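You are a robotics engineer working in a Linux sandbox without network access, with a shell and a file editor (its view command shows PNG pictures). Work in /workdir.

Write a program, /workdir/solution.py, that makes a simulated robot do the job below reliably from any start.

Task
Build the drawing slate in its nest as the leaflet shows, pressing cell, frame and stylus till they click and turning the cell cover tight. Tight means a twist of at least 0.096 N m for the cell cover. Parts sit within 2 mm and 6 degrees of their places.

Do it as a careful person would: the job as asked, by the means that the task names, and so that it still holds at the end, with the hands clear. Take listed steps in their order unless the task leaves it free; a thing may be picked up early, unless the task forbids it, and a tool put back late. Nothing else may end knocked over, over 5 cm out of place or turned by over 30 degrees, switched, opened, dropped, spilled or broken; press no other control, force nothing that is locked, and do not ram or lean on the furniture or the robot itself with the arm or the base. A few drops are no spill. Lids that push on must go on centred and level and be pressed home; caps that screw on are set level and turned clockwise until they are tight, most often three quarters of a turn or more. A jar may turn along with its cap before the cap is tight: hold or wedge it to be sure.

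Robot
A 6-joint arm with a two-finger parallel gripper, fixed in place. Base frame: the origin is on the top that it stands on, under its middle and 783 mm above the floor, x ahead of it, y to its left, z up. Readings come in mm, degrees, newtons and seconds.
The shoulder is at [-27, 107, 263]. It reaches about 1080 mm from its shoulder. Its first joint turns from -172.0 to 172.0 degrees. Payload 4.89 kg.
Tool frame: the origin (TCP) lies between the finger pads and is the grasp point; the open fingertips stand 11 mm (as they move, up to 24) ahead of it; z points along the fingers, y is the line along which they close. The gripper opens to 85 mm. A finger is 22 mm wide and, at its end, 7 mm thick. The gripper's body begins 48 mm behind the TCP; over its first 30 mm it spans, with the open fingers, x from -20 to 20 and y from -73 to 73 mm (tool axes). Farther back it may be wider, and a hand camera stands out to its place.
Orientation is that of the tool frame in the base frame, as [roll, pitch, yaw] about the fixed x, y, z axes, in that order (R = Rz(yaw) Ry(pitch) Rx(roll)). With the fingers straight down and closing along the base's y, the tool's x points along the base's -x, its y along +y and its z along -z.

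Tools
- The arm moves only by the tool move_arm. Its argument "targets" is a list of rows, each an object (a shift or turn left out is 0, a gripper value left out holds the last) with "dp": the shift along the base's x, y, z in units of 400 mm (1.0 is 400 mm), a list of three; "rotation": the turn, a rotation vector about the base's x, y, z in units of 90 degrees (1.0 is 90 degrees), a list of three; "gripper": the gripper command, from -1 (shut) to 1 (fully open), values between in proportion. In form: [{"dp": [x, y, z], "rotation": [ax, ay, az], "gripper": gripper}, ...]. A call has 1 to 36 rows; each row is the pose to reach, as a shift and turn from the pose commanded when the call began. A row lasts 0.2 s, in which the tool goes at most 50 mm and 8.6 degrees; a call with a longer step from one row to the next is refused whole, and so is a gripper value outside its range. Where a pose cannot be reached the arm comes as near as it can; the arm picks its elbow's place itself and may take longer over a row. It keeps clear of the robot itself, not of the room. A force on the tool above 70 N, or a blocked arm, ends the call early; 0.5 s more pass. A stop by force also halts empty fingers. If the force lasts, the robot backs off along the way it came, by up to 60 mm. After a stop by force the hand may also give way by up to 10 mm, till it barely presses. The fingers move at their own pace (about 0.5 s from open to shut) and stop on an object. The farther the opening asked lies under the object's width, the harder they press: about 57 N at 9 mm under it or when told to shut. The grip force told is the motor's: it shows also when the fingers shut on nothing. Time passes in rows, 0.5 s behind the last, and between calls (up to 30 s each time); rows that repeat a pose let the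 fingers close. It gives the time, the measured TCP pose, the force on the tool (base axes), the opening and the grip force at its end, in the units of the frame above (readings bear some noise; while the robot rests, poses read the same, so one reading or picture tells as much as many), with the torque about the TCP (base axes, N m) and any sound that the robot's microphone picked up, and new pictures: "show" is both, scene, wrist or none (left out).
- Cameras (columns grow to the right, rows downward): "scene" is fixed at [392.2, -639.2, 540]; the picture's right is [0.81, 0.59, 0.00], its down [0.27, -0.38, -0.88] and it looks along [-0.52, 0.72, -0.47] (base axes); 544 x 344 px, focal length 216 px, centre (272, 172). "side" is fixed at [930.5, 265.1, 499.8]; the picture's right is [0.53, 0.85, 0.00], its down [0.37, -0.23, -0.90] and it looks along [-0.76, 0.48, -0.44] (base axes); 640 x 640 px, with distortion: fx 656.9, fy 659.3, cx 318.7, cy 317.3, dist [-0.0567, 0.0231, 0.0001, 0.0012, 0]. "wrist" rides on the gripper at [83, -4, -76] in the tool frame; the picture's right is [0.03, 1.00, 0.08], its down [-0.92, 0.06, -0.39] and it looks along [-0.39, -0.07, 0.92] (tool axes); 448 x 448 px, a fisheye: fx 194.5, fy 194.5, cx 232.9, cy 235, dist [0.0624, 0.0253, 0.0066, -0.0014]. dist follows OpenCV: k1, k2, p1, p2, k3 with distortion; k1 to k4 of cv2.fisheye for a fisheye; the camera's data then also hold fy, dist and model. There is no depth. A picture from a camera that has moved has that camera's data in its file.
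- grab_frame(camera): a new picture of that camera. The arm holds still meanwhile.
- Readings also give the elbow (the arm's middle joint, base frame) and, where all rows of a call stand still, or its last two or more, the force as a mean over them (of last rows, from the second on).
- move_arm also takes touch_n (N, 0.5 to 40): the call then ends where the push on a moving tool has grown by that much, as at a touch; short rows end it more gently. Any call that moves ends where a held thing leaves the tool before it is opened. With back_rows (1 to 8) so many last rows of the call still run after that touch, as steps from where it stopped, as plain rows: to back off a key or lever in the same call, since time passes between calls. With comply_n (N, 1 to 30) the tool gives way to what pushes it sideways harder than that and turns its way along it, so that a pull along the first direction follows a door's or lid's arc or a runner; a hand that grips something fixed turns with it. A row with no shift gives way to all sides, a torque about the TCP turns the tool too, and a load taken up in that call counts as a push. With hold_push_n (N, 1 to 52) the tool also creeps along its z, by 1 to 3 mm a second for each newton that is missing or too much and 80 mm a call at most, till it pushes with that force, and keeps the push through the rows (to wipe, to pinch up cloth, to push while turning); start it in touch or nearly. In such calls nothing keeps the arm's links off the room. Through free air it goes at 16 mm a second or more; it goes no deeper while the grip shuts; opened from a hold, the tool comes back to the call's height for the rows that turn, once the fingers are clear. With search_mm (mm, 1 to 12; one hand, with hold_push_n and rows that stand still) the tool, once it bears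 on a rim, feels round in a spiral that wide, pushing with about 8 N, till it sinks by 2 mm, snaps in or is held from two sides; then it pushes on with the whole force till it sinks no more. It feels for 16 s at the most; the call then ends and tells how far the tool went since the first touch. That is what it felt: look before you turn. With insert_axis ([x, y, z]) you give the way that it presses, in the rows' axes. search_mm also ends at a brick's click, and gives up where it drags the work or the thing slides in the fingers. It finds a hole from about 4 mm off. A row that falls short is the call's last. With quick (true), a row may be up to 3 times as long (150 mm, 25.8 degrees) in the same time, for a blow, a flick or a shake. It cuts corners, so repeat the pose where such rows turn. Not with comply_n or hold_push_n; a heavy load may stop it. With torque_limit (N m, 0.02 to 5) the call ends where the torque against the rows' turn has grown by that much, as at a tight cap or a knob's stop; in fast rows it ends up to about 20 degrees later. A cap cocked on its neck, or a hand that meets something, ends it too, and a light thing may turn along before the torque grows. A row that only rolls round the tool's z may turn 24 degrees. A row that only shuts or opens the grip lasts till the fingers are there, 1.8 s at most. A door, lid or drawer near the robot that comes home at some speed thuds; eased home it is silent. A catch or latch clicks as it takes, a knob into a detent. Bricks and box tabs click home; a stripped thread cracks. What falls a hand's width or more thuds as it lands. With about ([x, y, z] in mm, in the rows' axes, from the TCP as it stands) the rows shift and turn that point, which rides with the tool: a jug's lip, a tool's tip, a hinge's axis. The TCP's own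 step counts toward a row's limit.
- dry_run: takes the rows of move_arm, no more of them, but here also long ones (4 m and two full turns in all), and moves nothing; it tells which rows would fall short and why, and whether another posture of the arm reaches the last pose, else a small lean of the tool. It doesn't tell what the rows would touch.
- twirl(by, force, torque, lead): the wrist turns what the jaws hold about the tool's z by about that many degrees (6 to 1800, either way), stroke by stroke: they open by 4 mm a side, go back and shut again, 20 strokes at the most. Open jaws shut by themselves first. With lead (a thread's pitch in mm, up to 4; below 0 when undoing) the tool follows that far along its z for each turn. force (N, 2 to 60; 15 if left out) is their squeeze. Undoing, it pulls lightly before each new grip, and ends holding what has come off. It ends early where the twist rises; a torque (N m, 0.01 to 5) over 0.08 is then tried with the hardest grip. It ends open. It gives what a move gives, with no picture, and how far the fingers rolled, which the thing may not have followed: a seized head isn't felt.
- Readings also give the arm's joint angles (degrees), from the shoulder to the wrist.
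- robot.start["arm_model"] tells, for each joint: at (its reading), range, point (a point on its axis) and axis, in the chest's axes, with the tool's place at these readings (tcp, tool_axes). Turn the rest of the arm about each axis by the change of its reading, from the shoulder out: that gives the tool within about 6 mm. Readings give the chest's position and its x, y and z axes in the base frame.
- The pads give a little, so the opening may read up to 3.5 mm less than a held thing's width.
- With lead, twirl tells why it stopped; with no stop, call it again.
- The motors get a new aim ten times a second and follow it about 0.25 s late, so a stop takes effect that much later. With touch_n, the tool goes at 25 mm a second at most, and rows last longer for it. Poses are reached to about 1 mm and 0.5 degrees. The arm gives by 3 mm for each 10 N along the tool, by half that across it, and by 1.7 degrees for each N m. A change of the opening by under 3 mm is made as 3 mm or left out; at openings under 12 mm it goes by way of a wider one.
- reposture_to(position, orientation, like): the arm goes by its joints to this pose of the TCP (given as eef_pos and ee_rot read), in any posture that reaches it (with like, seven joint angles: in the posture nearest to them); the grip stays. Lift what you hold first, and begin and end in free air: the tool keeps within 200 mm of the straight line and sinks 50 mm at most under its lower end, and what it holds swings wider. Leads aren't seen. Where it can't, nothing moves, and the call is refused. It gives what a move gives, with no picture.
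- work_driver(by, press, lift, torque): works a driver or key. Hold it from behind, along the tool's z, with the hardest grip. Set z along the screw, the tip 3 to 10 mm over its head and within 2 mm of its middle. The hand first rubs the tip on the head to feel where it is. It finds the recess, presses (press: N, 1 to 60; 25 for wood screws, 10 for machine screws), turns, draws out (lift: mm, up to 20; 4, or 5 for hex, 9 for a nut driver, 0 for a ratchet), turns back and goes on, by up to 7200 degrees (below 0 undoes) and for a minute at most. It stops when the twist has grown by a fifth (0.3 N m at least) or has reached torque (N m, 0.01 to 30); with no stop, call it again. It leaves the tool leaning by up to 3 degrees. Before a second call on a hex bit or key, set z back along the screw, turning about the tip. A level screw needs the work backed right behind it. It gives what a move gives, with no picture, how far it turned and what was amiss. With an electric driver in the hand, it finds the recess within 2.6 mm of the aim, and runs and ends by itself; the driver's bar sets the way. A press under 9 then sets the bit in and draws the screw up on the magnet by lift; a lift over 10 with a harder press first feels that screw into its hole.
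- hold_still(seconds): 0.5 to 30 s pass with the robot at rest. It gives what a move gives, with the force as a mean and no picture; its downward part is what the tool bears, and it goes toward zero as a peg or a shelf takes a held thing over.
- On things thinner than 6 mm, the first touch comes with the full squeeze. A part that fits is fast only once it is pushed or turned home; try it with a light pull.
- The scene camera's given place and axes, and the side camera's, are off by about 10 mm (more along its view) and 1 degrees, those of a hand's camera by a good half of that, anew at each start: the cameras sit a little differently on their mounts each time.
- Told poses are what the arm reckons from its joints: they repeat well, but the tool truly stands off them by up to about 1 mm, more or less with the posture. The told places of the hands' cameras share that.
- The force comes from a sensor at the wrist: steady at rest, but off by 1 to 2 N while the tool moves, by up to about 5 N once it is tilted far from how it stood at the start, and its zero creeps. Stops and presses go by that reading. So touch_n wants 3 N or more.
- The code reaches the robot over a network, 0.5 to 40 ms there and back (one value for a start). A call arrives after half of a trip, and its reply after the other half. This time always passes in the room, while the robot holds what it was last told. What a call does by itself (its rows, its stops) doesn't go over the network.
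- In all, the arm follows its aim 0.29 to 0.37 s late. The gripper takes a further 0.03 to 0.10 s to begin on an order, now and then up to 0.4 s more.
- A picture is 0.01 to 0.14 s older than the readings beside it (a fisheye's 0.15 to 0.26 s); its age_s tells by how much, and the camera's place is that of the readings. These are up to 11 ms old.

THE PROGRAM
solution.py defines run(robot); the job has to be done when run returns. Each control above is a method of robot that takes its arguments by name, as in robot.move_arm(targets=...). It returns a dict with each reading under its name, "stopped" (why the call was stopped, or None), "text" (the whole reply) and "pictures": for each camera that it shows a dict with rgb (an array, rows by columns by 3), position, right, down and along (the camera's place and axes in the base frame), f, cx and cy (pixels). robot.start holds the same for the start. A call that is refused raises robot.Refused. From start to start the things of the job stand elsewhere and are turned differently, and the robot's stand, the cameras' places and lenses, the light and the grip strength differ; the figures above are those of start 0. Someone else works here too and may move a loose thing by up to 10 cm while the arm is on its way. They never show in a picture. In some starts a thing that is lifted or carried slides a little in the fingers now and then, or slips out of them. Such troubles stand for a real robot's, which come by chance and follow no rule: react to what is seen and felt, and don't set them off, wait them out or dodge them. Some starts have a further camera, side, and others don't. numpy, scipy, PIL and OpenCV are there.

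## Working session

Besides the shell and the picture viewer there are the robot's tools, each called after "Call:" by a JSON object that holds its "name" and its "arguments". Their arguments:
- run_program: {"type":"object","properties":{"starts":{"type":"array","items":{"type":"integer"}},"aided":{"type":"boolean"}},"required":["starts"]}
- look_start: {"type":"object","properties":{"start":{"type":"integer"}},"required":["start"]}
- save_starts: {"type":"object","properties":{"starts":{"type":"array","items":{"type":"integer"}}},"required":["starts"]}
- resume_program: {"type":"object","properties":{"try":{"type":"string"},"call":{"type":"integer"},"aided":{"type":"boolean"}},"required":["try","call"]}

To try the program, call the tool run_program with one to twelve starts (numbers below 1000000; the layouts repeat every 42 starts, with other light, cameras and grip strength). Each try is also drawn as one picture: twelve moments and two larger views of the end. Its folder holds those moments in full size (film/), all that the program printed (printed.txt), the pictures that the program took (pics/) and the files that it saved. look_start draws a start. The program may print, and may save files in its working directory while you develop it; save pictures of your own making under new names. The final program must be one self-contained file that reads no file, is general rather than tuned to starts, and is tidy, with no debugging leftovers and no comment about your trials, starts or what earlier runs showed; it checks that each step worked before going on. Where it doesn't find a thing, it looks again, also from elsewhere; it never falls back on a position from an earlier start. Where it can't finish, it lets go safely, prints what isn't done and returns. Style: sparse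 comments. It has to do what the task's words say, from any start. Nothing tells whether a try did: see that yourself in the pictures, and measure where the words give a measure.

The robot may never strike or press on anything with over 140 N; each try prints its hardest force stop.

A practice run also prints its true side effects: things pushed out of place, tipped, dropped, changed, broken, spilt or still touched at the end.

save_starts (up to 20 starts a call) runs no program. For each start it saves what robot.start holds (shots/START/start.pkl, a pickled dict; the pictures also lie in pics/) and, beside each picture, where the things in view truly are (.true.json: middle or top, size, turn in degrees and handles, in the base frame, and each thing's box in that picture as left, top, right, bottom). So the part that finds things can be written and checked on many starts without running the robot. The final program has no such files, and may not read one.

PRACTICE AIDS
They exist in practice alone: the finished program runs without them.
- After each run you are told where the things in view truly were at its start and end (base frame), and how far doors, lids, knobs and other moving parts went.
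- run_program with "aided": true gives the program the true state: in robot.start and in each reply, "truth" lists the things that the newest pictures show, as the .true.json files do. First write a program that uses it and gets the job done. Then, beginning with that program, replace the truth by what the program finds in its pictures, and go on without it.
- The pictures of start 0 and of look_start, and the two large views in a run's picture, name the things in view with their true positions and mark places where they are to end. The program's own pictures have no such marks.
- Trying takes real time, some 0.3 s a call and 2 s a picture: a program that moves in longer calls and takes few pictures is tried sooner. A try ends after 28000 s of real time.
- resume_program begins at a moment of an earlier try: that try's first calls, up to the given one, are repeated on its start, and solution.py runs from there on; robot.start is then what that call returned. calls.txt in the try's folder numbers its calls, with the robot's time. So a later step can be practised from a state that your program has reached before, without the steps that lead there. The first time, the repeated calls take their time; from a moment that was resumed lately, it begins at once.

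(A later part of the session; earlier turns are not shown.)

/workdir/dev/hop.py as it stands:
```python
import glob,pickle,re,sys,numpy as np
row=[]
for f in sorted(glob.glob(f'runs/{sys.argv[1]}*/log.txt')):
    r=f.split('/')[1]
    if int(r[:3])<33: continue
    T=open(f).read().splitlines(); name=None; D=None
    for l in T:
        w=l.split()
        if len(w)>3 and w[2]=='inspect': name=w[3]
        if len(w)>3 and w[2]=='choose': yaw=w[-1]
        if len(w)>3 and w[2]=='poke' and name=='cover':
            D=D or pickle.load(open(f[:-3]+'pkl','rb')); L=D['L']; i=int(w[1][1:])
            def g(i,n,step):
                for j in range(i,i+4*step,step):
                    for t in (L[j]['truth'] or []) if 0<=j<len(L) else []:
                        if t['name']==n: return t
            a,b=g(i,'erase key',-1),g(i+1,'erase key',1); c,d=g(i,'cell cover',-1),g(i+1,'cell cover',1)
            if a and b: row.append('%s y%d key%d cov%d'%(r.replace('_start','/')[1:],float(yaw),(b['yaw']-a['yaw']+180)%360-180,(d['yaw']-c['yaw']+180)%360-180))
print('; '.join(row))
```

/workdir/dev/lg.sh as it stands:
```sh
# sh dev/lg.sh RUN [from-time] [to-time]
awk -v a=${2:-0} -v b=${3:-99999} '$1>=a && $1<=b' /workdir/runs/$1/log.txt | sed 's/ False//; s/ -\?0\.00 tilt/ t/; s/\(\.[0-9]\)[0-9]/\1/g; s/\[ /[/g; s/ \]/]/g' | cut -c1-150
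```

Call:
{"name": "run_program", "arguments": {"starts": [42,55,56,60,63,64,65,73,123,108,101,114], "aided": true}}

```text
start 42: the program ran to its end; ended at 910 s after 511 calls; force stops 0; side effects: none; picture: runs/064_start42/film.png
truly, at the start (base frame, mm): round magnet middle [321.0, 643.0, 13.0], turned -79.0 degrees; round magnet middle [302.0, 838.0, 13.0], turned -101.0 degrees; slate circuit board middle [272.0, 504.0, 13.0], turned 92.0 degrees; erase key middle [242.0, 746.0, 3.0], turned -138.0 degrees; lock slider middle [257.0, 639.0, 6.0], turned 97.0 degrees; screen panel middle [267.0, 394.0, 13.0], turned -97.0 degrees; coin cell middle [310.0, 737.0, 12.0], turned -89.0 degrees; slate frame middle [83.0, 487.0, 11.0], turned -97.0 degrees; cell cover middle [315.0, 876.0, 10.0], turned -15.0 degrees; stylus middle [394.0, 484.0, 1.0], turned 111.0 degrees; slate parts board middle [235.0, 437.0, 6.0], turned 91.0 degrees; slate back middle [155.0, 695.0, 12.0], turned 97.0 degrees; battery middle [-93.0, 482.0, 7.0], turned -79.0 degrees; front shell middle [-94.0, 437.0, 7.0], turned 99.0 degrees; toy handle number two middle [-104.0, 480.0, 3.0], turned -79.0 degrees; battery lead middle [-123.0, 456.0, 13.0]
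truly, at the end (base frame, mm): round magnet middle [161.0, 655.0, 10.0], turned -23.0 degrees; round magnet middle [155.0, 699.0, 10.0], turned -124.0 degrees; slate circuit board middle [149.0, 748.0, 14.0], turned 98.0 degrees; erase key middle [167.0, 750.0, 20.0], turned -152.0 degrees; lock slider middle [191.0, 716.0, 16.0], turned 98.0 degrees; screen panel middle [158.0, 677.0, 16.0], turned -83.0 degrees; coin cell middle [134.0, 746.0, 16.0], turned -86.0 degrees; slate frame middle [156.0, 695.0, 21.0], turned 97.0 degrees; cell cover middle [134.0, 746.0, 26.0], turned 12.0 degrees; stylus middle [122.0, 673.0, 27.0], turned 98.0 degrees; slate back middle [156.0, 695.0, 12.0], turned 97.0 degrees; small parts board middle [309.0, 764.0, 4.0], turned 95.0 degrees; slate parts board middle [235.0, 437.0, 6.0], turned 91.0 degrees; slate leaflet middle [106.0, 1019.0, 134.0], turned 97.0 degrees; battery middle [-93.0, 482.0, 7.0], turned -79.0 degrees; toy handle number two middle [-104.0, 480.0, 3.0], turned -79.0 degrees
truly, parts that move: toy handle number three power button slides from 0 (shut) to 1 (open) mm: -0 at the start, -0 to -0 on the way, -0 at the end
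troubles 0

start 55: the program ran to its end; ended at 966 s after 544 calls; force stops 0; side effects: none; picture: runs/064_start55/film.png
truly, at the start (base frame, mm): round magnet middle [467.0, -607.0, 10.0], turned 131.0 degrees; round magnet middle [611.0, -755.0, 10.0], turned -52.0 degrees; slate circuit board middle [427.0, -407.0, 8.0], turned 127.0 degrees; erase key middle [400.0, -557.0, -1.0], turned 28.0 degrees; lock slider middle [598.0, -379.0, 1.0], turned 67.0 degrees; screen panel middle [360.0, -326.0, 8.0], turned 128.0 degrees; coin cell middle [542.0, -677.0, 9.0], turned -32.0 degrees; slate frame middle [483.0, -258.0, 13.0], turned 166.0 degrees; cell cover middle [578.0, -709.0, 6.0], turned -114.0 degrees; stylus middle [275.0, -444.0, -3.0], turned 102.0 degrees; slate parts board middle [408.0, -335.0, 2.0], turned -50.0 degrees; front shell middle [676.0, -183.0, 3.0], turned -46.0 degrees; battery middle [701.0, -222.0, 3.0], turned 136.0 degrees; toy handle number two middle [708.0, -214.0, -1.0], turned 136.0 degrees; battery lead middle [711.0, -183.0, 9.0]; slate back middle [615.0, -537.0, 7.0], turned -48.0 degrees
truly, at the end (base frame, mm): round magnet middle [590.0, -508.0, 5.0], turned 169.0 degrees; round magnet middle [617.0, -539.0, 5.0], turned -73.0 degrees; slate circuit board middle [648.0, -574.0, 9.0], turned -48.0 degrees; erase key middle [635.0, -586.0, 15.0], turned 98.0 degrees; lock slider middle [598.0, -572.0, 11.0], turned 132.0 degrees; screen panel middle [603.0, -525.0, 11.0], turned 131.0 degrees; coin cell middle [659.0, -565.0, 10.0], turned -18.0 degrees; slate frame middle [615.0, -537.0, 16.0], turned -49.0 degrees; cell cover middle [659.0, -564.0, 20.0], turned -139.0 degrees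; stylus middle [629.0, -501.0, 21.0], turned -49.0 degrees; slate back middle [615.0, -537.0, 7.0], turned -49.0 degrees; small parts board middle [558.0, -697.0, 0.0], turned -45.0 degrees; battery middle [701.0, -222.0, 3.0], turned 136.0 degrees; slate parts board middle [408.0, -335.0, 2.0], turned -50.0 degrees; toy handle number two middle [708.0, -214.0, -1.0], turned 136.0 degrees; front shell middle [922.0, -406.0, 3.0], turned -55.0 degrees
troubles 1

start 56: the program ran to its end; ended at 912 s after 502 calls; force stops 0; side effects: none; picture: runs/064_start56/film.png
truly, at the start (base frame, mm): round magnet middle [746.0, -98.0, 9.0], turned 174.0 degrees; round magnet middle [944.0, -107.0, 9.0], turned -9.0 degrees; slate circuit board middle [643.0, -23.0, 12.0], turned -179.0 degrees; erase key middle [832.0, -44.0, 1.0], turned -56.0 degrees; lock slider middle [754.0, 144.0, 3.0], turned 57.0 degrees; screen panel middle [523.0, 3.0, 11.0], turned 170.0 degrees; coin cell middle [846.0, -99.0, 8.0], turned 7.0 degrees; slate frame middle [448.0, 90.0, 10.0], turned -141.0 degrees; cell cover middle [934.0, -167.0, 2.0], turned -37.0 degrees; stylus middle [508.0, -88.0, 5.0], turned 91.0 degrees; slate parts board middle [575.0, 26.0, 4.0], turned -11.0 degrees; front shell middle [619.0, 333.0, 4.0], turned -2.0 degrees; battery middle [663.0, 323.0, 4.0], turned 180.0 degrees; battery lead middle [644.0, 358.0, 11.0]; toy handle number two middle [663.0, 334.0, 0.0], turned 180.0 degrees; slate back middle [823.0, 37.0, 10.0], turned -4.0 degrees
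truly, at the end (base frame, mm): round magnet middle [827.0, 37.0, 8.0], turned -113.0 degrees; round magnet middle [781.0, 40.0, 8.0], turned -11.0 degrees; slate circuit board middle [879.0, 32.0, 13.0], turned -4.0 degrees; erase key middle [878.0, 14.0, 19.0], turned 30.0 degrees; lock slider middle [837.0, -4.0, 14.0], turned -4.0 degrees; screen panel middle [804.0, 38.0, 14.0], turned 176.0 degrees; coin cell middle [880.0, 49.0, 14.0], turned 41.0 degrees; slate frame middle [823.0, 37.0, 19.0], turned -4.0 degrees; cell cover middle [880.0, 49.0, 25.0], turned 22.0 degrees; stylus middle [807.0, 77.0, 25.0], turned -4.0 degrees; slate back middle [823.0, 37.0, 10.0], turned -4.0 degrees; small parts board middle [870.0, -103.0, 1.0], turned -3.0 degrees; slate parts board middle [575.0, 26.0, 4.0], turned -11.0 degrees; slate leaflet middle [1156.0, 30.0, 125.0], turned -5.0 degrees; battery middle [663.0, 323.0, 4.0], turned 180.0 degrees; toy handle number two middle [663.0, 334.0, 0.0], turned 180.0 degrees
troubles 1

start 60: the program ran to its end; ended at 963 s after 538 calls; force stops 0; side effects: none; picture: runs/064_start60/film.png
truly, at the start (base frame, mm): round magnet middle [205.0, 678.0, 11.0], turned 94.0 degrees; round magnet middle [233.0, 880.0, 11.0], turned -95.0 degrees; slate circuit board middle [92.0, 563.0, 11.0], turned -114.0 degrees; erase key middle [286.0, 895.0, 1.0], turned -7.0 degrees; lock slider middle [277.0, 759.0, 4.0], turned -129.0 degrees; screen panel middle [86.0, 452.0, 11.0], turned -104.0 degrees; coin cell middle [219.0, 782.0, 10.0], turned 110.0 degrees; slate frame middle [-45.0, 479.0, 11.0], turned -7.0 degrees; cell cover middle [166.0, 825.0, 2.0], turned 131.0 degrees; stylus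 middle [126.0, 639.0, -1.0], turned -176.0 degrees; slate parts board middle [53.0, 499.0, 4.0], turned 84.0 degrees; slate back middle [74.0, 772.0, 9.0], turned 82.0 degrees; small parts board middle [223.0, 806.0, 2.0], turned 82.0 degrees
truly, at the end (base frame, mm): round magnet middle [69.0, 733.0, 8.0], turned 89.0 degrees; round magnet middle [74.0, 775.0, 8.0], turned -103.0 degrees; slate circuit board middle [81.0, 822.0, 12.0], turned 82.0 degrees; erase key middle [98.0, 819.0, 17.0], turned -57.0 degrees; lock slider middle [112.0, 781.0, 14.0], turned -98.0 degrees; screen panel middle [72.0, 754.0, 14.0], turned -98.0 degrees; coin cell middle [66.0, 824.0, 13.0], turned 50.0 degrees; slate frame middle [74.0, 771.0, 18.0], turned 82.0 degrees; cell cover middle [67.0, 824.0, 23.0], turned 160.0 degrees; stylus middle [37.0, 759.0, 24.0], turned 82.0 degrees; slate back middle [74.0, 771.0, 9.0], turned 82.0 degrees; small parts board middle [223.0, 806.0, 2.0], turned 82.0 degrees; slate parts board middle [53.0, 499.0, 4.0], turned 84.0 degrees; slate leaflet middle [113.0, 1098.0, 139.0], turned 82.0 degrees; battery middle [-222.0, 633.0, 5.0], turned -94.0 degrees; toy handle number two middle [-234.0, 634.0, 1.0], turned -94.0 degrees
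troubles 1

start 63: the program ran to its end; ended at 942 s after 534 calls; force stops 0; side effects: none; picture: runs/064_start63/film.png
truly, at the start (base frame, mm): round magnet middle [261.0, 688.0, 6.0], turned 56.0 degrees; round magnet middle [283.0, 789.0, 6.0], turned -67.0 degrees; slate circuit board middle [155.0, 600.0, 8.0], turned -81.0 degrees; erase key middle [193.0, 379.0, -2.0], turned -58.0 degrees; lock slider middle [17.0, 722.0, 0.0], turned -43.0 degrees; screen panel middle [129.0, 488.0, 7.0], turned -98.0 degrees; coin cell middle [310.0, 895.0, 5.0], turned -91.0 degrees; slate frame middle [26.0, 569.0, 10.0], turned 61.0 degrees; cell cover middle [208.0, 782.0, -2.0], turned 133.0 degrees; stylus middle [228.0, 590.0, 1.0], turned 97.0 degrees; slate parts board middle [109.0, 538.0, 0.0], turned 78.0 degrees; small parts board middle [291.0, 815.0, -2.0], turned 78.0 degrees; slate back middle [125.0, 787.0, 6.0], turned 80.0 degrees
truly, at the end (base frame, mm): round magnet middle [126.0, 791.0, 4.0], turned 149.0 degrees; round magnet middle [117.0, 748.0, 4.0], turned -95.0 degrees; slate circuit board middle [134.0, 838.0, 8.0], turned 80.0 degrees; erase key middle [152.0, 835.0, 14.0], turned -65.0 degrees; lock slider middle [164.0, 795.0, 10.0], turned -101.0 degrees; screen panel middle [121.0, 769.0, 10.0], turned -100.0 degrees; coin cell middle [119.0, 841.0, 10.0], turned -143.0 degrees; slate frame middle [125.0, 787.0, 15.0], turned 79.0 degrees; cell cover middle [119.0, 841.0, 20.0], turned -139.0 degrees; stylus middle [86.0, 776.0, 20.0], turned 80.0 degrees; slate back middle [125.0, 787.0, 6.0], turned 79.0 degrees; small parts board middle [291.0, 815.0, -2.0], turned 78.0 degrees; slate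 parts board middle [109.0, 538.0, 0.0], turned 78.0 degrees; slate leaflet middle [162.0, 1109.0, 122.0], turned 79.0 degrees; toy handle number two middle [-188.0, 661.0, -2.0], turned -96.0 degrees; front shell middle [-167.0, 947.0, 2.0], turned 73.0 degrees
troubles 0

start 64: the program ran to its end; ended at 848 s after 478 calls; force stops 0; side effects: none; picture: runs/064_start64/film.png
truly, at the start (base frame, mm): round magnet middle [223.0, 688.0, 5.0], turned -128.0 degrees; round magnet middle [242.0, 777.0, 5.0], turned 78.0 degrees; slate circuit board middle [156.0, 596.0, 6.0], turned 98.0 degrees; erase key middle [274.0, 586.0, -4.0], turned -176.0 degrees; lock slider middle [296.0, 804.0, -2.0], turned -122.0 degrees; screen panel middle [152.0, 484.0, 5.0], turned -85.0 degrees; coin cell middle [259.0, 869.0, 4.0], turned 101.0 degrees; slate frame middle [-27.0, 591.0, 3.0], turned -3.0 degrees; cell cover middle [177.0, 743.0, -3.0], turned 71.0 degrees; stylus middle [222.0, 526.0, 6.0], turned 86.0 degrees; front shell middle [-210.0, 600.0, 0.0], turned 83.0 degrees; battery middle [-196.0, 643.0, 0.0], turned -95.0 degrees; toy handle number two middle [-207.0, 644.0, -4.0], turned -95.0 degrees; foam tray middle [-560.0, 506.0, 15.0], turned -96.0 degrees
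truly, at the end (base frame, mm): round magnet middle [104.0, 780.0, 3.0], turned -50.0 degrees; round magnet middle [97.0, 740.0, 3.0], turned 152.0 degrees; slate circuit board middle [111.0, 826.0, 7.0], turned 80.0 degrees; erase key middle [128.0, 823.0, 12.0], turned -112.0 degrees; lock slider middle [141.0, 786.0, 8.0], turned -99.0 degrees; screen panel middle [100.0, 760.0, 8.0], turned -99.0 degrees; coin cell middle [97.0, 829.0, 8.0], turned -179.0 degrees; slate frame middle [103.0, 777.0, 13.0], turned 81.0 degrees; cell cover middle [97.0, 828.0, 17.0], turned 84.0 degrees; stylus middle [66.0, 766.0, 18.0], turned 81.0 degrees; slate back middle [103.0, 777.0, 4.0], turned 81.0 degrees; small parts board middle [247.0, 800.0, -3.0], turned 78.0 degrees; slate parts board middle [121.0, 533.0, -1.0], turned 86.0 degrees; battery middle [-196.0, 643.0, 0.0], turned -95.0 degrees; toy handle number two middle [-207.0, 644.0, -4.0], turned -95.0 degrees; front shell middle [-193.0, 931.0, 0.0], turned 74.0 degrees
troubles 0

start 65: the program ran to its end; ended at 882 s after 501 calls; force stops 0; side effects: none; picture: runs/064_start65/film.png
truly, at the start (base frame, mm): round magnet middle [171.0, 690.0, 11.0], turned 72.0 degrees; round magnet middle [192.0, 899.0, 11.0], turned -92.0 degrees; slate circuit board middle [88.0, 570.0, 13.0], turned 80.0 degrees; erase key middle [217.0, 762.0, 3.0], turned -160.0 degrees; lock slider middle [201.0, 808.0, 11.0], turned 117.0 degrees; screen panel middle [81.0, 453.0, 13.0], turned 69.0 degrees; coin cell middle [179.0, 797.0, 11.0], turned 80.0 degrees; slate frame middle [-84.0, 477.0, 13.0], turned 122.0 degrees; cell cover middle [189.0, 834.0, 9.0], turned -49.0 degrees;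 stylus middle [109.0, 646.0, 0.0], turned 171.0 degrees; battery middle [-251.0, 626.0, 7.0], turned -91.0 degrees; front shell middle [-261.0, 582.0, 7.0], turned 87.0 degrees; toy handle number two middle [-263.0, 627.0, 3.0], turned -91.0 degrees; battery lead middle [-287.0, 607.0, 13.0]; slate parts board middle [49.0, 500.0, 6.0], turned 87.0 degrees; slate back middle [37.0, 781.0, 11.0], turned 85.0 degrees
truly, at the end (base frame, mm): round magnet middle [34.0, 740.0, 10.0], turned 50.0 degrees; round magnet middle [38.0, 785.0, 10.0], turned -110.0 degrees; slate circuit board middle [42.0, 836.0, 14.0], turned 86.0 degrees; erase key middle [61.0, 835.0, 20.0], turned 148.0 degrees; lock slider middle [77.0, 794.0, 16.0], turned 85.0 degrees; screen panel middle [36.0, 763.0, 16.0], turned 85.0 degrees; coin cell middle [26.0, 837.0, 15.0], turned 74.0 degrees; slate frame middle [37.0, 781.0, 21.0], turned 85.0 degrees; cell cover middle [26.0, 838.0, 26.0], turned -154.0 degrees; stylus middle [-2.0, 766.0, 27.0], turned 85.0 degrees; slate back middle [37.0, 781.0, 11.0], turned 85.0 degrees; small parts board middle [184.0, 823.0, 3.0], turned 85.0 degrees; battery middle [-251.0, 626.0, 7.0], turned -91.0 degrees; slate parts board middle [49.0, 500.0, 6.0], turned 87.0 degrees; toy handle number two middle [-263.0, 627.0, 3.0], turned -91.0 degrees; front shell middle [-268.0, 914.0, 7.0], turned 78.0 degrees
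troubles 1

start 73: the program ran to its end; ended at 917 s after 514 calls; force stops 0; side effects: none; picture: runs/064_start73/film.png
truly, at the start (base frame, mm): round magnet middle [863.0, 87.0, 10.0], turned -144.0 degrees; round magnet middle [791.0, 26.0, 10.0], turned 45.0 degrees; slate circuit board middle [568.0, -54.0, 10.0], turned -153.0 degrees; erase key middle [666.0, 10.0, 1.0], turned 171.0 degrees; lock slider middle [897.0, 113.0, 9.0], turned 18.0 degrees; screen panel middle [483.0, -121.0, 10.0], turned 45.0 degrees; coin cell middle [716.0, -38.0, 9.0], turned -129.0 degrees; slate frame middle [471.0, 5.0, 14.0], turned -142.0 degrees; cell cover middle [713.0, 53.0, 1.0], turned -49.0 degrees; stylus middle [810.0, -16.0, -1.0], turned 42.0 degrees; slate parts board middle [495.0, -69.0, 3.0], turned 36.0 degrees
truly, at the end (base frame, mm): round magnet middle [675.0, 134.0, 7.0], turned -82.0 degrees; round magnet middle [641.0, 109.0, 7.0], turned 99.0 degrees; slate circuit board middle [712.0, 162.0, 11.0], turned 37.0 degrees; erase key middle [722.0, 148.0, 17.0], turned 174.0 degrees; lock slider middle [705.0, 112.0, 13.0], turned 37.0 degrees; screen panel middle [658.0, 121.0, 13.0], turned 37.0 degrees; coin cell middle [703.0, 174.0, 12.0], turned -112.0 degrees; slate frame middle [672.0, 132.0, 17.0], turned 37.0 degrees; cell cover middle [703.0, 174.0, 22.0], turned -98.0 degrees; stylus middle [637.0, 149.0, 23.0], turned 37.0 degrees; slate back middle [672.0, 132.0, 9.0], turned 37.0 degrees; small parts board middle [805.0, 41.0, 1.0], turned 40.0 degrees; slate parts board middle [495.0, -69.0, 3.0], turned 36.0 degrees; slate leaflet middle [928.0, 337.0, 131.0], turned 37.0 degrees; battery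 middle [364.0, 241.0, 4.0], turned -139.0 degrees; toy handle number two middle [356.0, 249.0, 1.0], turned -139.0 degrees
troubles 0

start 123: the program ran to its end; ended at 1030 s after 593 calls; force stops 0; side effects: none; picture: runs/064_start123/film.png
truly, at the start (base frame, mm): round magnet middle [741.0, 37.0, 9.0], turned 14.0 degrees; round magnet middle [831.0, 64.0, 9.0], turned 8.0 degrees; slate circuit board middle [629.0, 85.0, 11.0], turned -6.0 degrees; erase key middle [998.0, 49.0, 0.0], turned -54.0 degrees; lock slider middle [876.0, 159.0, 11.0], turned -53.0 degrees; screen panel middle [507.0, 83.0, 10.0], turned -175.0 degrees; coin cell middle [924.0, 87.0, 8.0], turned 6.0 degrees; slate frame middle [557.0, 240.0, 10.0], turned 118.0 degrees; cell cover middle [876.0, 68.0, 7.0], turned -173.0 degrees; stylus middle [487.0, -16.0, 4.0], turned 169.0 degrees
truly, at the end (base frame, mm): round magnet middle [786.0, 210.0, 7.0], turned 82.0 degrees; round magnet middle [740.0, 203.0, 7.0], turned 70.0 degrees; slate circuit board middle [837.0, 219.0, 12.0], turned 9.0 degrees; erase key middle [840.0, 200.0, 18.0], turned -72.0 degrees; lock slider middle [805.0, 173.0, 14.0], turned -171.0 degrees; screen panel middle [763.0, 206.0, 14.0], turned -171.0 degrees; coin cell middle [834.0, 235.0, 13.0], turned 8.0 degrees; slate frame middle [782.0, 210.0, 19.0], turned 9.0 degrees; cell cover middle [834.0, 235.0, 24.0], turned -133.0 degrees; stylus middle [757.0, 244.0, 24.0], turned 9.0 degrees; slate back middle [782.0, 210.0, 9.0], turned 9.0 degrees; small parts board middle [855.0, 65.0, 0.0], turned 14.0 degrees; slate parts board middle [555.0, 118.0, 3.0], turned 3.0 degrees; battery middle [561.0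, 451.0, 4.0], turned -167.0 degrees; toy handle number two middle [558.0, 462.0, 0.0], turned -167.0 degrees; front shell middle [516.0, 449.0, 4.0], turned 11.0 degrees
troubles 0

start 108: the program ran to its end; ended at 1107 s after 649 calls; force stops 0; side effects: none; picture: runs/064_start108/film.png
truly, at the start (base frame, mm): round magnet middle [573.0, -651.0, 7.0], turned -40.0 degrees; round magnet middle [662.0, -711.0, 7.0], turned 127.0 degrees; slate circuit board middle [405.0, -458.0, 8.0], turned -61.0 degrees; erase key middle [576.0, -410.0, -1.0], turned -127.0 degrees; lock slider middle [607.0, -382.0, -4.0], turned 146.0 degrees; screen panel middle [322.0, -375.0, 8.0], turned -19.0 degrees; coin cell middle [481.0, -594.0, 6.0], turned 137.0 degrees; slate frame middle [477.0, -339.0, 7.0], turned -115.0 degrees; cell cover middle [521.0, -633.0, 5.0], turned -114.0 degrees; stylus middle [498.0, -482.0, -4.0], turned -137.0 degrees; front shell middle [631.0, -146.0, 2.0], turned -36.0 degrees; battery middle [662.0, -179.0, 2.0], turned 146.0 degrees; slate parts board middle [375.0, -381.0, 1.0], turned -42.0 degrees; toy handle number two middle [669.0, -170.0, -2.0], turned 146.0 degrees
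truly, at the end (base frame, mm): round magnet middle [603.0, -481.0, 5.0], turned 27.0 degrees; round magnet middle [638.0, -507.0, 5.0], turned 155.0 degrees; slate circuit board middle [675.0, -536.0, 9.0], turned -38.0 degrees; erase key middle [664.0, -550.0, 15.0], turned 122.0 degrees; lock slider middle [624.0, -544.0, 11.0], turned 142.0 degrees; screen panel middle [621.0, -494.0, 11.0], turned -38.0 degrees; coin cell middle [684.0, -524.0, 10.0], turned 129.0 degrees; slate frame middle [634.0, -505.0, 16.0], turned -38.0 degrees; cell cover middle [684.0, -525.0, 20.0], turned -57.0 degrees; stylus middle [642.0, -466.0, 21.0], turned -38.0 degrees; slate back middle [634.0, -505.0, 6.0], turned -38.0 degrees; small parts board middle [593.0, -669.0, -2.0], turned -34.0 degrees; slate parts board middle [375.0, -381.0, 1.0], turned -42.0 degrees; slate leaflet middle [897.0, -701.0, 135.0], turned -38.0 degrees; battery middle [662.0, -179.0, 2.0], turned 146.0 degrees; toy handle number two middle [669.0, -170.0, -2.0], turned 146.0 degrees
troubles 1

start 101: the program ran to its end; ended at 989 s after 546 calls; force stops 0; side effects: none; picture: runs/064_start101/film.png
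truly, at the start (base frame, mm): round magnet middle [872.0, -218.0, 9.0], turned -39.0 degrees; round magnet middle [982.0, -231.0, 9.0], turned -12.0 degrees; slate circuit board middle [629.0, -80.0, 8.0], turned -4.0 degrees; erase key middle [853.0, -161.0, -1.0], turned -112.0 degrees; lock slider middle [875.0, 37.0, 1.0], turned -176.0 degrees; screen panel middle [513.0, -81.0, 8.0], turned -31.0 degrees; coin cell middle [775.0, -210.0, 8.0], turned 158.0 degrees; slate frame middle [587.0, 44.0, 7.0], turned -90.0 degrees; cell cover middle [1042.0, -223.0, 5.0], turned 139.0 degrees; stylus middle [449.0, 0.0, 2.0], turned -163.0 degrees; front shell middle [647.0, 251.0, 3.0], turned -4.0 degrees; battery middle [691.0, 240.0, 2.0], turned 178.0 degrees; toy handle number two middle [691.0, 252.0, -1.0], turned 178.0 degrees; slate parts board middle [562.0, -46.0, 1.0], turned -3.0 degrees
truly, at the end (base frame, mm): round magnet middle [846.0, -50.0, 5.0], turned 3.0 degrees; round magnet middle [803.0, -45.0, 5.0], turned 10.0 degrees; slate circuit board middle [895.0, -54.0, 9.0], turned -4.0 degrees; erase key middle [894.0, -72.0, 15.0], turned -150.0 degrees; lock slider middle [855.0, -88.0, 11.0], turned 174.0 degrees; screen panel middle [825.0, -47.0, 11.0], turned -6.0 degrees; coin cell middle [896.0, -39.0, 10.0], turned 173.0 degrees; slate frame middle [843.0, -49.0, 16.0], turned -6.0 degrees; cell cover middle [896.0, -39.0, 21.0], turned 78.0 degrees; stylus middle [829.0, -12.0, 21.0], turned -5.0 degrees; slate back middle [843.0, -49.0, 7.0], turned -6.0 degrees; small parts board middle [903.0, -220.0, -1.0], turned -6.0 degrees; slate parts board middle [562.0, -46.0, 1.0], turned -3.0 degrees; slate leaflet middle [1170.0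, -73.0, 128.0], turned -6.0 degrees; battery middle [691.0, 240.0, 2.0], turned 178.0 degrees; toy handle number two middle [691.0, 252.0, -1.0], turned 178.0 degrees
troubles 1

start 114: the program ran to its end; ended at 1022 s after 551 calls; force stops 0; side effects: none; picture: runs/064_start114/film.png
truly, at the start (base frame, mm): round magnet middle [820.0, -60.0, 12.0], turned 1.0 degrees; round magnet middle [1011.0, -55.0, 12.0], turned -13.0 degrees; slate circuit board middle [644.0, 20.0, 11.0], turned 1.0 degrees; erase key middle [961.0, -61.0, 8.0], turned -38.0 degrees; lock slider middle [884.0, 1.0, 4.0], turned -156.0 degrees; screen panel middle [535.0, 3.0, 11.0], turned 7.0 degrees; coin cell middle [912.0, -62.0, 11.0], turned 12.0 degrees; slate frame middle [672.0, 160.0, 6.0], turned 103.0 degrees; cell cover middle [942.0, -118.0, 2.0], turned -109.0 degrees; stylus middle [625.0, -123.0, 0.0], turned 168.0 degrees; slate parts board middle [573.0, 44.0, 4.0], turned 5.0 degrees
truly, at the end (base frame, mm): round magnet middle [811.0, 70.0, 8.0], turned 3.0 degrees; round magnet middle [853.0, 72.0, 8.0], turned -21.0 degrees; slate circuit board middle [899.0, 74.0, 12.0], turned 3.0 degrees; erase key middle [899.0, 57.0, 18.0], turned 117.0 degrees; lock slider middle [866.0, 37.0, 14.0], turned -177.0 degrees; screen panel middle [832.0, 71.0, 14.0], turned 3.0 degrees; coin cell middle [898.0, 89.0, 13.0], turned 39.0 degrees; slate frame middle [849.0, 71.0, 18.0], turned 3.0 degrees; cell cover middle [898.0, 89.0, 23.0], turned -133.0 degrees; stylus middle [830.0, 105.0, 24.0], turned 3.0 degrees; slate back middle [849.0, 71.0, 10.0], turned 3.0 degrees; small parts board middle [938.0, -59.0, 3.0], turned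 1.0 degrees; slate parts board middle [573.0, 44.0, 4.0], turned 5.0 degrees; slate leaflet middle [1143.0, 102.0, 119.0], turned 6.0 degrees; battery middle [655.0, 335.0, 6.0], turned -173.0 degrees; toy handle number two middle [654.0, 346.0, 2.0], turned -173.0 degrees
troubles 0
```

```bash
cd /workdir; python dev/sum.py 064; python dev/hop.py 064; grep -h "CHECK cover" runs/064*/log.txt | cut -c18-70 | tr '\n' ';'
```

```text
064_start101 snaps 3 twist ['1.70'] repokes 0 slid ['587:4.00'] cost ['90:49', '246:26', '723:37'] Fmax 28 ok
      634 #87 frame it slipped out of the fingers
064_start108 snaps 3 twist ['1.70'] repokes 0 slid [] cost ['192:29'] Fmax 30 ok
      746 #114 screen it slipped out of the fingers
064_start114 snaps 3 twist ['2.00'] repokes 0 slid [] cost ['162:50', '258:32'] Fmax 27 ok
064_start123 snaps 3 twist ['1.60'] repokes 3 slid ['108:2.50'] cost ['413:42', '942:117', '972:46'] Fmax 35 ok
064_start42 snaps 3 twist ['1.50'] repokes 0 slid [] cost [] Fmax 30 ok
064_start55 snaps 3 twist ['1.60'] repokes 0 slid [] cost ['213:29', '858:98', '871:124'] Fmax 27 ok
      862 #104 stylus the stylus is no longer there
064_start56 snaps 3 twist ['1.80'] repokes 0 slid [] cost [] Fmax 27 ok
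      838 #97 stylus something is in the way beside the stylus
064_start60 snaps 3 twist ['2.00'] repokes 0 slid [] cost ['215:56', '248:35', '689:67', '719:73'] Fmax 29 ok
      704 #92 cover something is in the way beside the cover
064_start63 snaps 3 twist ['1.60'] repokes 0 slid ['482:3.00'] cost [] Fmax 33 ok
064_start64 snaps 3 twist ['1.60'] repokes 2 slid [] cost [] Fmax 18 ok
064_start65 snaps 3 twist ['1.40'] repokes 0 slid ['395:2.00'] cost [] Fmax 36 ok
      592 #81 frame it slipped out of the fingers
064_start73 snaps 3 twist ['1.60'] repokes 0 slid [] cost [] Fmax 17 ok
64/101 y-60 key0 cov-1; 64/108 y-75 key1 cov-1; 64/114 y-59 key0 cov2; 64/123 y-59 key0 cov1; 64/42 y-59 key0 cov0; 64/55 y-60 key0 cov-5; 64/56 y-44 key0 cov0; 64/60 y45 key1 cov-1; 64/63 y-44 key0 cov0; 64/64 y-59 key0 cov0; 64/65 y-59 key0 cov3; 64/73 y-60 key0 cov0
cover [ 0.16 -0.21 2.48] 90.32 0.00;cover [0.18 0.21 0.25] 118.64 0.00;cover [ 0.51 -0. 1.78] 90.88 0.00;cover [0.26 0.12 1.35] 29.12 0.00;over [ 0.62 -0.41 0.62] 29.12 0.00;cover [ 0.06 -0.2 1.67] 115.84 0.00;over [ 0.32 -0.23 1.41] 15.70 0.00;cover [ 0.29 -0.01 1.63] 29.19 0.00;cover [ 0.33 -0.43 0.95] 89.71 0.00;over [-0.12 -0.63 1.32] 14.91 0.00;over [ 0.14 -0.08 2.15] -86.78 0.00;over [ 0.17 -0.22 2.89] 105.99 0.00;
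```

```bash
cd /workdir && for a in "55 850 970" "56 820 880" "60 680 745" "123 935 1030"; do set -- $a; echo "-- $1"; sh dev/lg.sh 064_start$1 $2 $3 | grep -v "push\|press\|CHECK" | cut -c1-105; done
```

```text
-- 55
  851 #101 HEIGHT cover -0.1 
  858 #103 inspect stylus [-293.9 -193.6 -8.0] 150.8 0.8 [0.7 0.7] | err [0.4 -0.0 -1.6] 0.2 tilt 0
  858 #103 choose 98.8 7.5 [0. 0. 25.1] lean 0.0 yaw 29.0
  862 #104 pre [0. 0.0 0.] [0.7 0.7 0.] | err [21.4 -42.0 -1.6] 0.2 tilt 126
  862 #104 TROUBLE stylus the stylus is no longer there
  871 #107 inspect stylus [-339.8 -181.8 -8.2] 150.6 0.9 [0.7 0.7] | err [-0.0 0.1 -1.8] -0.0 tilt 126
  871 #107 choose 124.0 7.5 [0. 0. 25.1] lean 0.0 yaw 29.0
  874 #108 pre [-0.0 -0.0 0.] [0.7 0.8 0.4] | err [-0.1 0.1 -1.8] 0.0 tilt 126
  880 #108 touched 1.0
  884 #109 grip [-0.1 0. -0.9] -0.3 46.3 | hand [-0.0 -0.0 -3.9] 0 tilt 129
  894 #110 shelved [-0. 0.1 -1.2] | hand [-0.4 -0.0 -4.2] 0 tilt 131
  903 #112 inspect stylus [-14.8 0.9 12.5] -150.9 0.6 [0.7 0.7] | err [-0.3 -0.1 -0.4] 0.3 tilt 135
  903 #112 choose 24.1 7.5 [0. 0. 25.1] lean 0.0 yaw -0.0
  910 #113 pre [-0.0 -0.1 -0.1] [0.7 0.7 0.5] | err [-0.3 -0.2 -0.6] 0.1 tilt 135
  916 #113 touched -0.8
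  920 #114 grip [0.3 0. 0.8] -0.3 49.0 | hand [0.4 0.2 -4.4] 180 tilt 126
  927 #115 carried -0.3 | hand [0.9 -0.3 -3.8] 180 tilt 126
  934 #116 poke 0 0 [0.2 0.1 -0.1] slid 0.0
  943 #118 inspect stylus [-17.3 34.7 15.7] -0.3 0.8 [0.8 0.5] | err [0.5 -0.0 -1.1] 0.0 tilt 132
  956 #118 HEIGHT stylus 0.2 snap
-- 56
  820 #94 HEIGHT cover 0.0 
  827 #96 inspect stylus [-304.6 -146.9 -1.4] 94.4 0.5 [0.8 0.7] | err [-0.9 1. 0.1] 0.3 tilt 5
  827 #96 choose 7.8 8.4 [0. 0. 25.2] lean 0.0 yaw 0.0
  833 #97 pre [0.1 -0.1 -0.2] [0.8 0.7 0.7] | err [-0.8 0.8 -0.1] 0.3 tilt 5
  838 #97 touched 11.4
  838 #97 TROUBLE stylus something is in the way beside the stylus
  847 #99 inspect stylus [-304.6 -147.2 -2.0] 94.6 0.7 [0.7 0.8] | err [-0.9 0.5 -0.5] -0.5 tilt 6
  847 #99 choose 9.7 8.4 [-12.6 0. 25.2] lean 0.0 yaw 0.0
  850 #100 pre [0.0 0.0 0.0] [0.8 0.8 0.7] | err [-0.9 0.6 -0.4] -0.4 tilt 6
  860 #100 touched -0.8
  864 #101 grip [0.1 0. 0.8] -0.0 43.3 | hand [-12.1 -1.1 -4.6] 180 tilt 8
  870 #102 carried -0.0 | hand [-14.0 -0.5 -4.6] -180 tilt 9
  878 #103 poke 0 0 [-0.0 -0.1 -0.4] slid 0.0
-- 60
  689 #91 inspect cover [65.4 -83.8 -8.2] 49.8 0.0 [0.7 0.7] | err [0.5 -0.2 -0.8] t 0
  689 #91 choose 67.6 27.0 [0. 0. 24.8] lean 0.0 yaw -74.8
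  696 #92 pre [0.0 -0.0 -0.1] [0.7 0.7 0.6] | err [0.5 -0.2 -1.0] t 0
  704 #92 touched 6.8
  704 #92 TROUBLE cover something is in the way beside the cover
  719 #94 inspect cover [65.4 -83.7 -8.5] 49.8 0.0 [0.7 0.7] | err [0.4 -0.1 -1.2] t 0
  719 #94 choose 73.3 27.0 [-7.4 -2. 26.6] lean 24.0 yaw 45.1
  728 #95 pre [0.0 -0.0 -0.1] [0.7 0.7 0.7] | err [0.4 -0.2 -1.3] t 0
  733 #95 touched -0.2
  737 #96 grip [-1.2 -0. -0.1] -0.1 18.5 | hand [0.7 0.0 -3.0] 165 tilt 2
  741 #97 carried -0.1 | hand [1.3 0.3 -3.6] 165 tilt 2
  744 #98 poke 0 0 [-2.5 -0.1 -4.4] slid 0.0
-- 123
  935 #120 HEIGHT cover -0.0 
  942 #122 inspect stylus [-326.0 -177.9 -1.3] 160.3 0.2 [0.7 0.6] | err [-0.6 0.4 0.2] 0.2 tilt 15
  942 #122 choose 117.3 8.3 [0. 0. 25.2] lean 0.0 yaw -151.0
  946 #123 pre [-0.3 -0.3 -0.1] [0.5 0.8 0.8] | err [-0.9 0.0 0.0] -0.0 tilt 15
  951 #124 grip [-0.0 0. 0.3] -0.1 17.7 | hand [0.1 -0.5 -3.6] 0 tilt 13
  962 #125 shelved [-0.1 -0. 0.0] | hand [-0.5 1.3 -3.8] 0 tilt 13
  972 #127 inspect stylus [-21.1 -0.8 13.5] 28.9 0.0 [0.7 0.7] | err [0.3 0.5 -0.1] -0.1 tilt 27
  972 #127 choose 46.1 8.3 [0. 0. 25.2] lean 0.0 yaw 0.1
  979 #128 pre [-0.1 -0.2 -0.3] [0.6 0.7 0.7] | err [0.2 0.2 -0.4] -0.0 tilt 27
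  984 #129 grip [-0.4 0. -0.3] 0.1 36.6 | hand [1.4 -1.1 -3.5] -180 tilt 27
  988 #130 carried 0.1 | hand [0.3 -0.5 -3.3] 180 tilt 27
  998 #131 poke 0 0 [-0.2 -0.0 0.3] slid 0.0
 1007 #133 inspect stylus [-18.1 37.7 17.6] -0.1 0.6 [0.8 0.8] | err [-0.6 1. 0.1] -0.2 tilt 26
 1021 #133 HEIGHT stylus -0.0 snap
```

```bash
cd /workdir; sed -n 1,64p src/a_core.py
```

```text
"""Builds the pocket drawing slate in its nest, guided by the hand camera and by touch."""
import itertools
from contextlib import suppress
from dataclasses import dataclass, replace
from functools import lru_cache, partial

import cv2
import numpy as np
from numpy.linalg import norm
from scipy.spatial.transform import Rotation

UP = np.array([0.0, 0.0, 1.0])
QUARTER = np.array([[0.0, -1.0], [1.0, 0.0]])


class Trouble(Exception):
    """A move did not work out; it can be tried again."""


class Missing(Exception):
    """The job cannot go on."""


# ---------------------------------------------------------------- geometry

def turn(vector):
    return Rotation.from_rotvec(vector, degrees=True).as_matrix()


def turn_of(matrix):
    return Rotation.from_matrix(matrix).as_rotvec(degrees=True)


def unit(v):
    return v / (norm(v, axis=-1, keepdims=True) + 1e-12)


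def apart(a, b):
    return norm((a - b)[:2])


def wrap(angle, period=360.0):
    return (angle + period / 2) % period - period / 2


def heading(v):
    return np.degrees(np.arctan2(v[1], v[0]))


def swing(a, b):
    """Rotation vector of the shortest turn from direction a to direction b."""
    axis = np.cross(a, b)
    return unit(axis) * np.degrees(np.arctan2(norm(axis), np.dot(a, b)))


def down(yaw):
    """Fingers down, the camera looking toward this heading."""
    return turn([0, 0, yaw]) @ np.diag([-1.0, 1.0, -1.0])


def corners(xs, ys, zs):
    return np.array(list(itertools.product(xs, ys, zs)), float)
```

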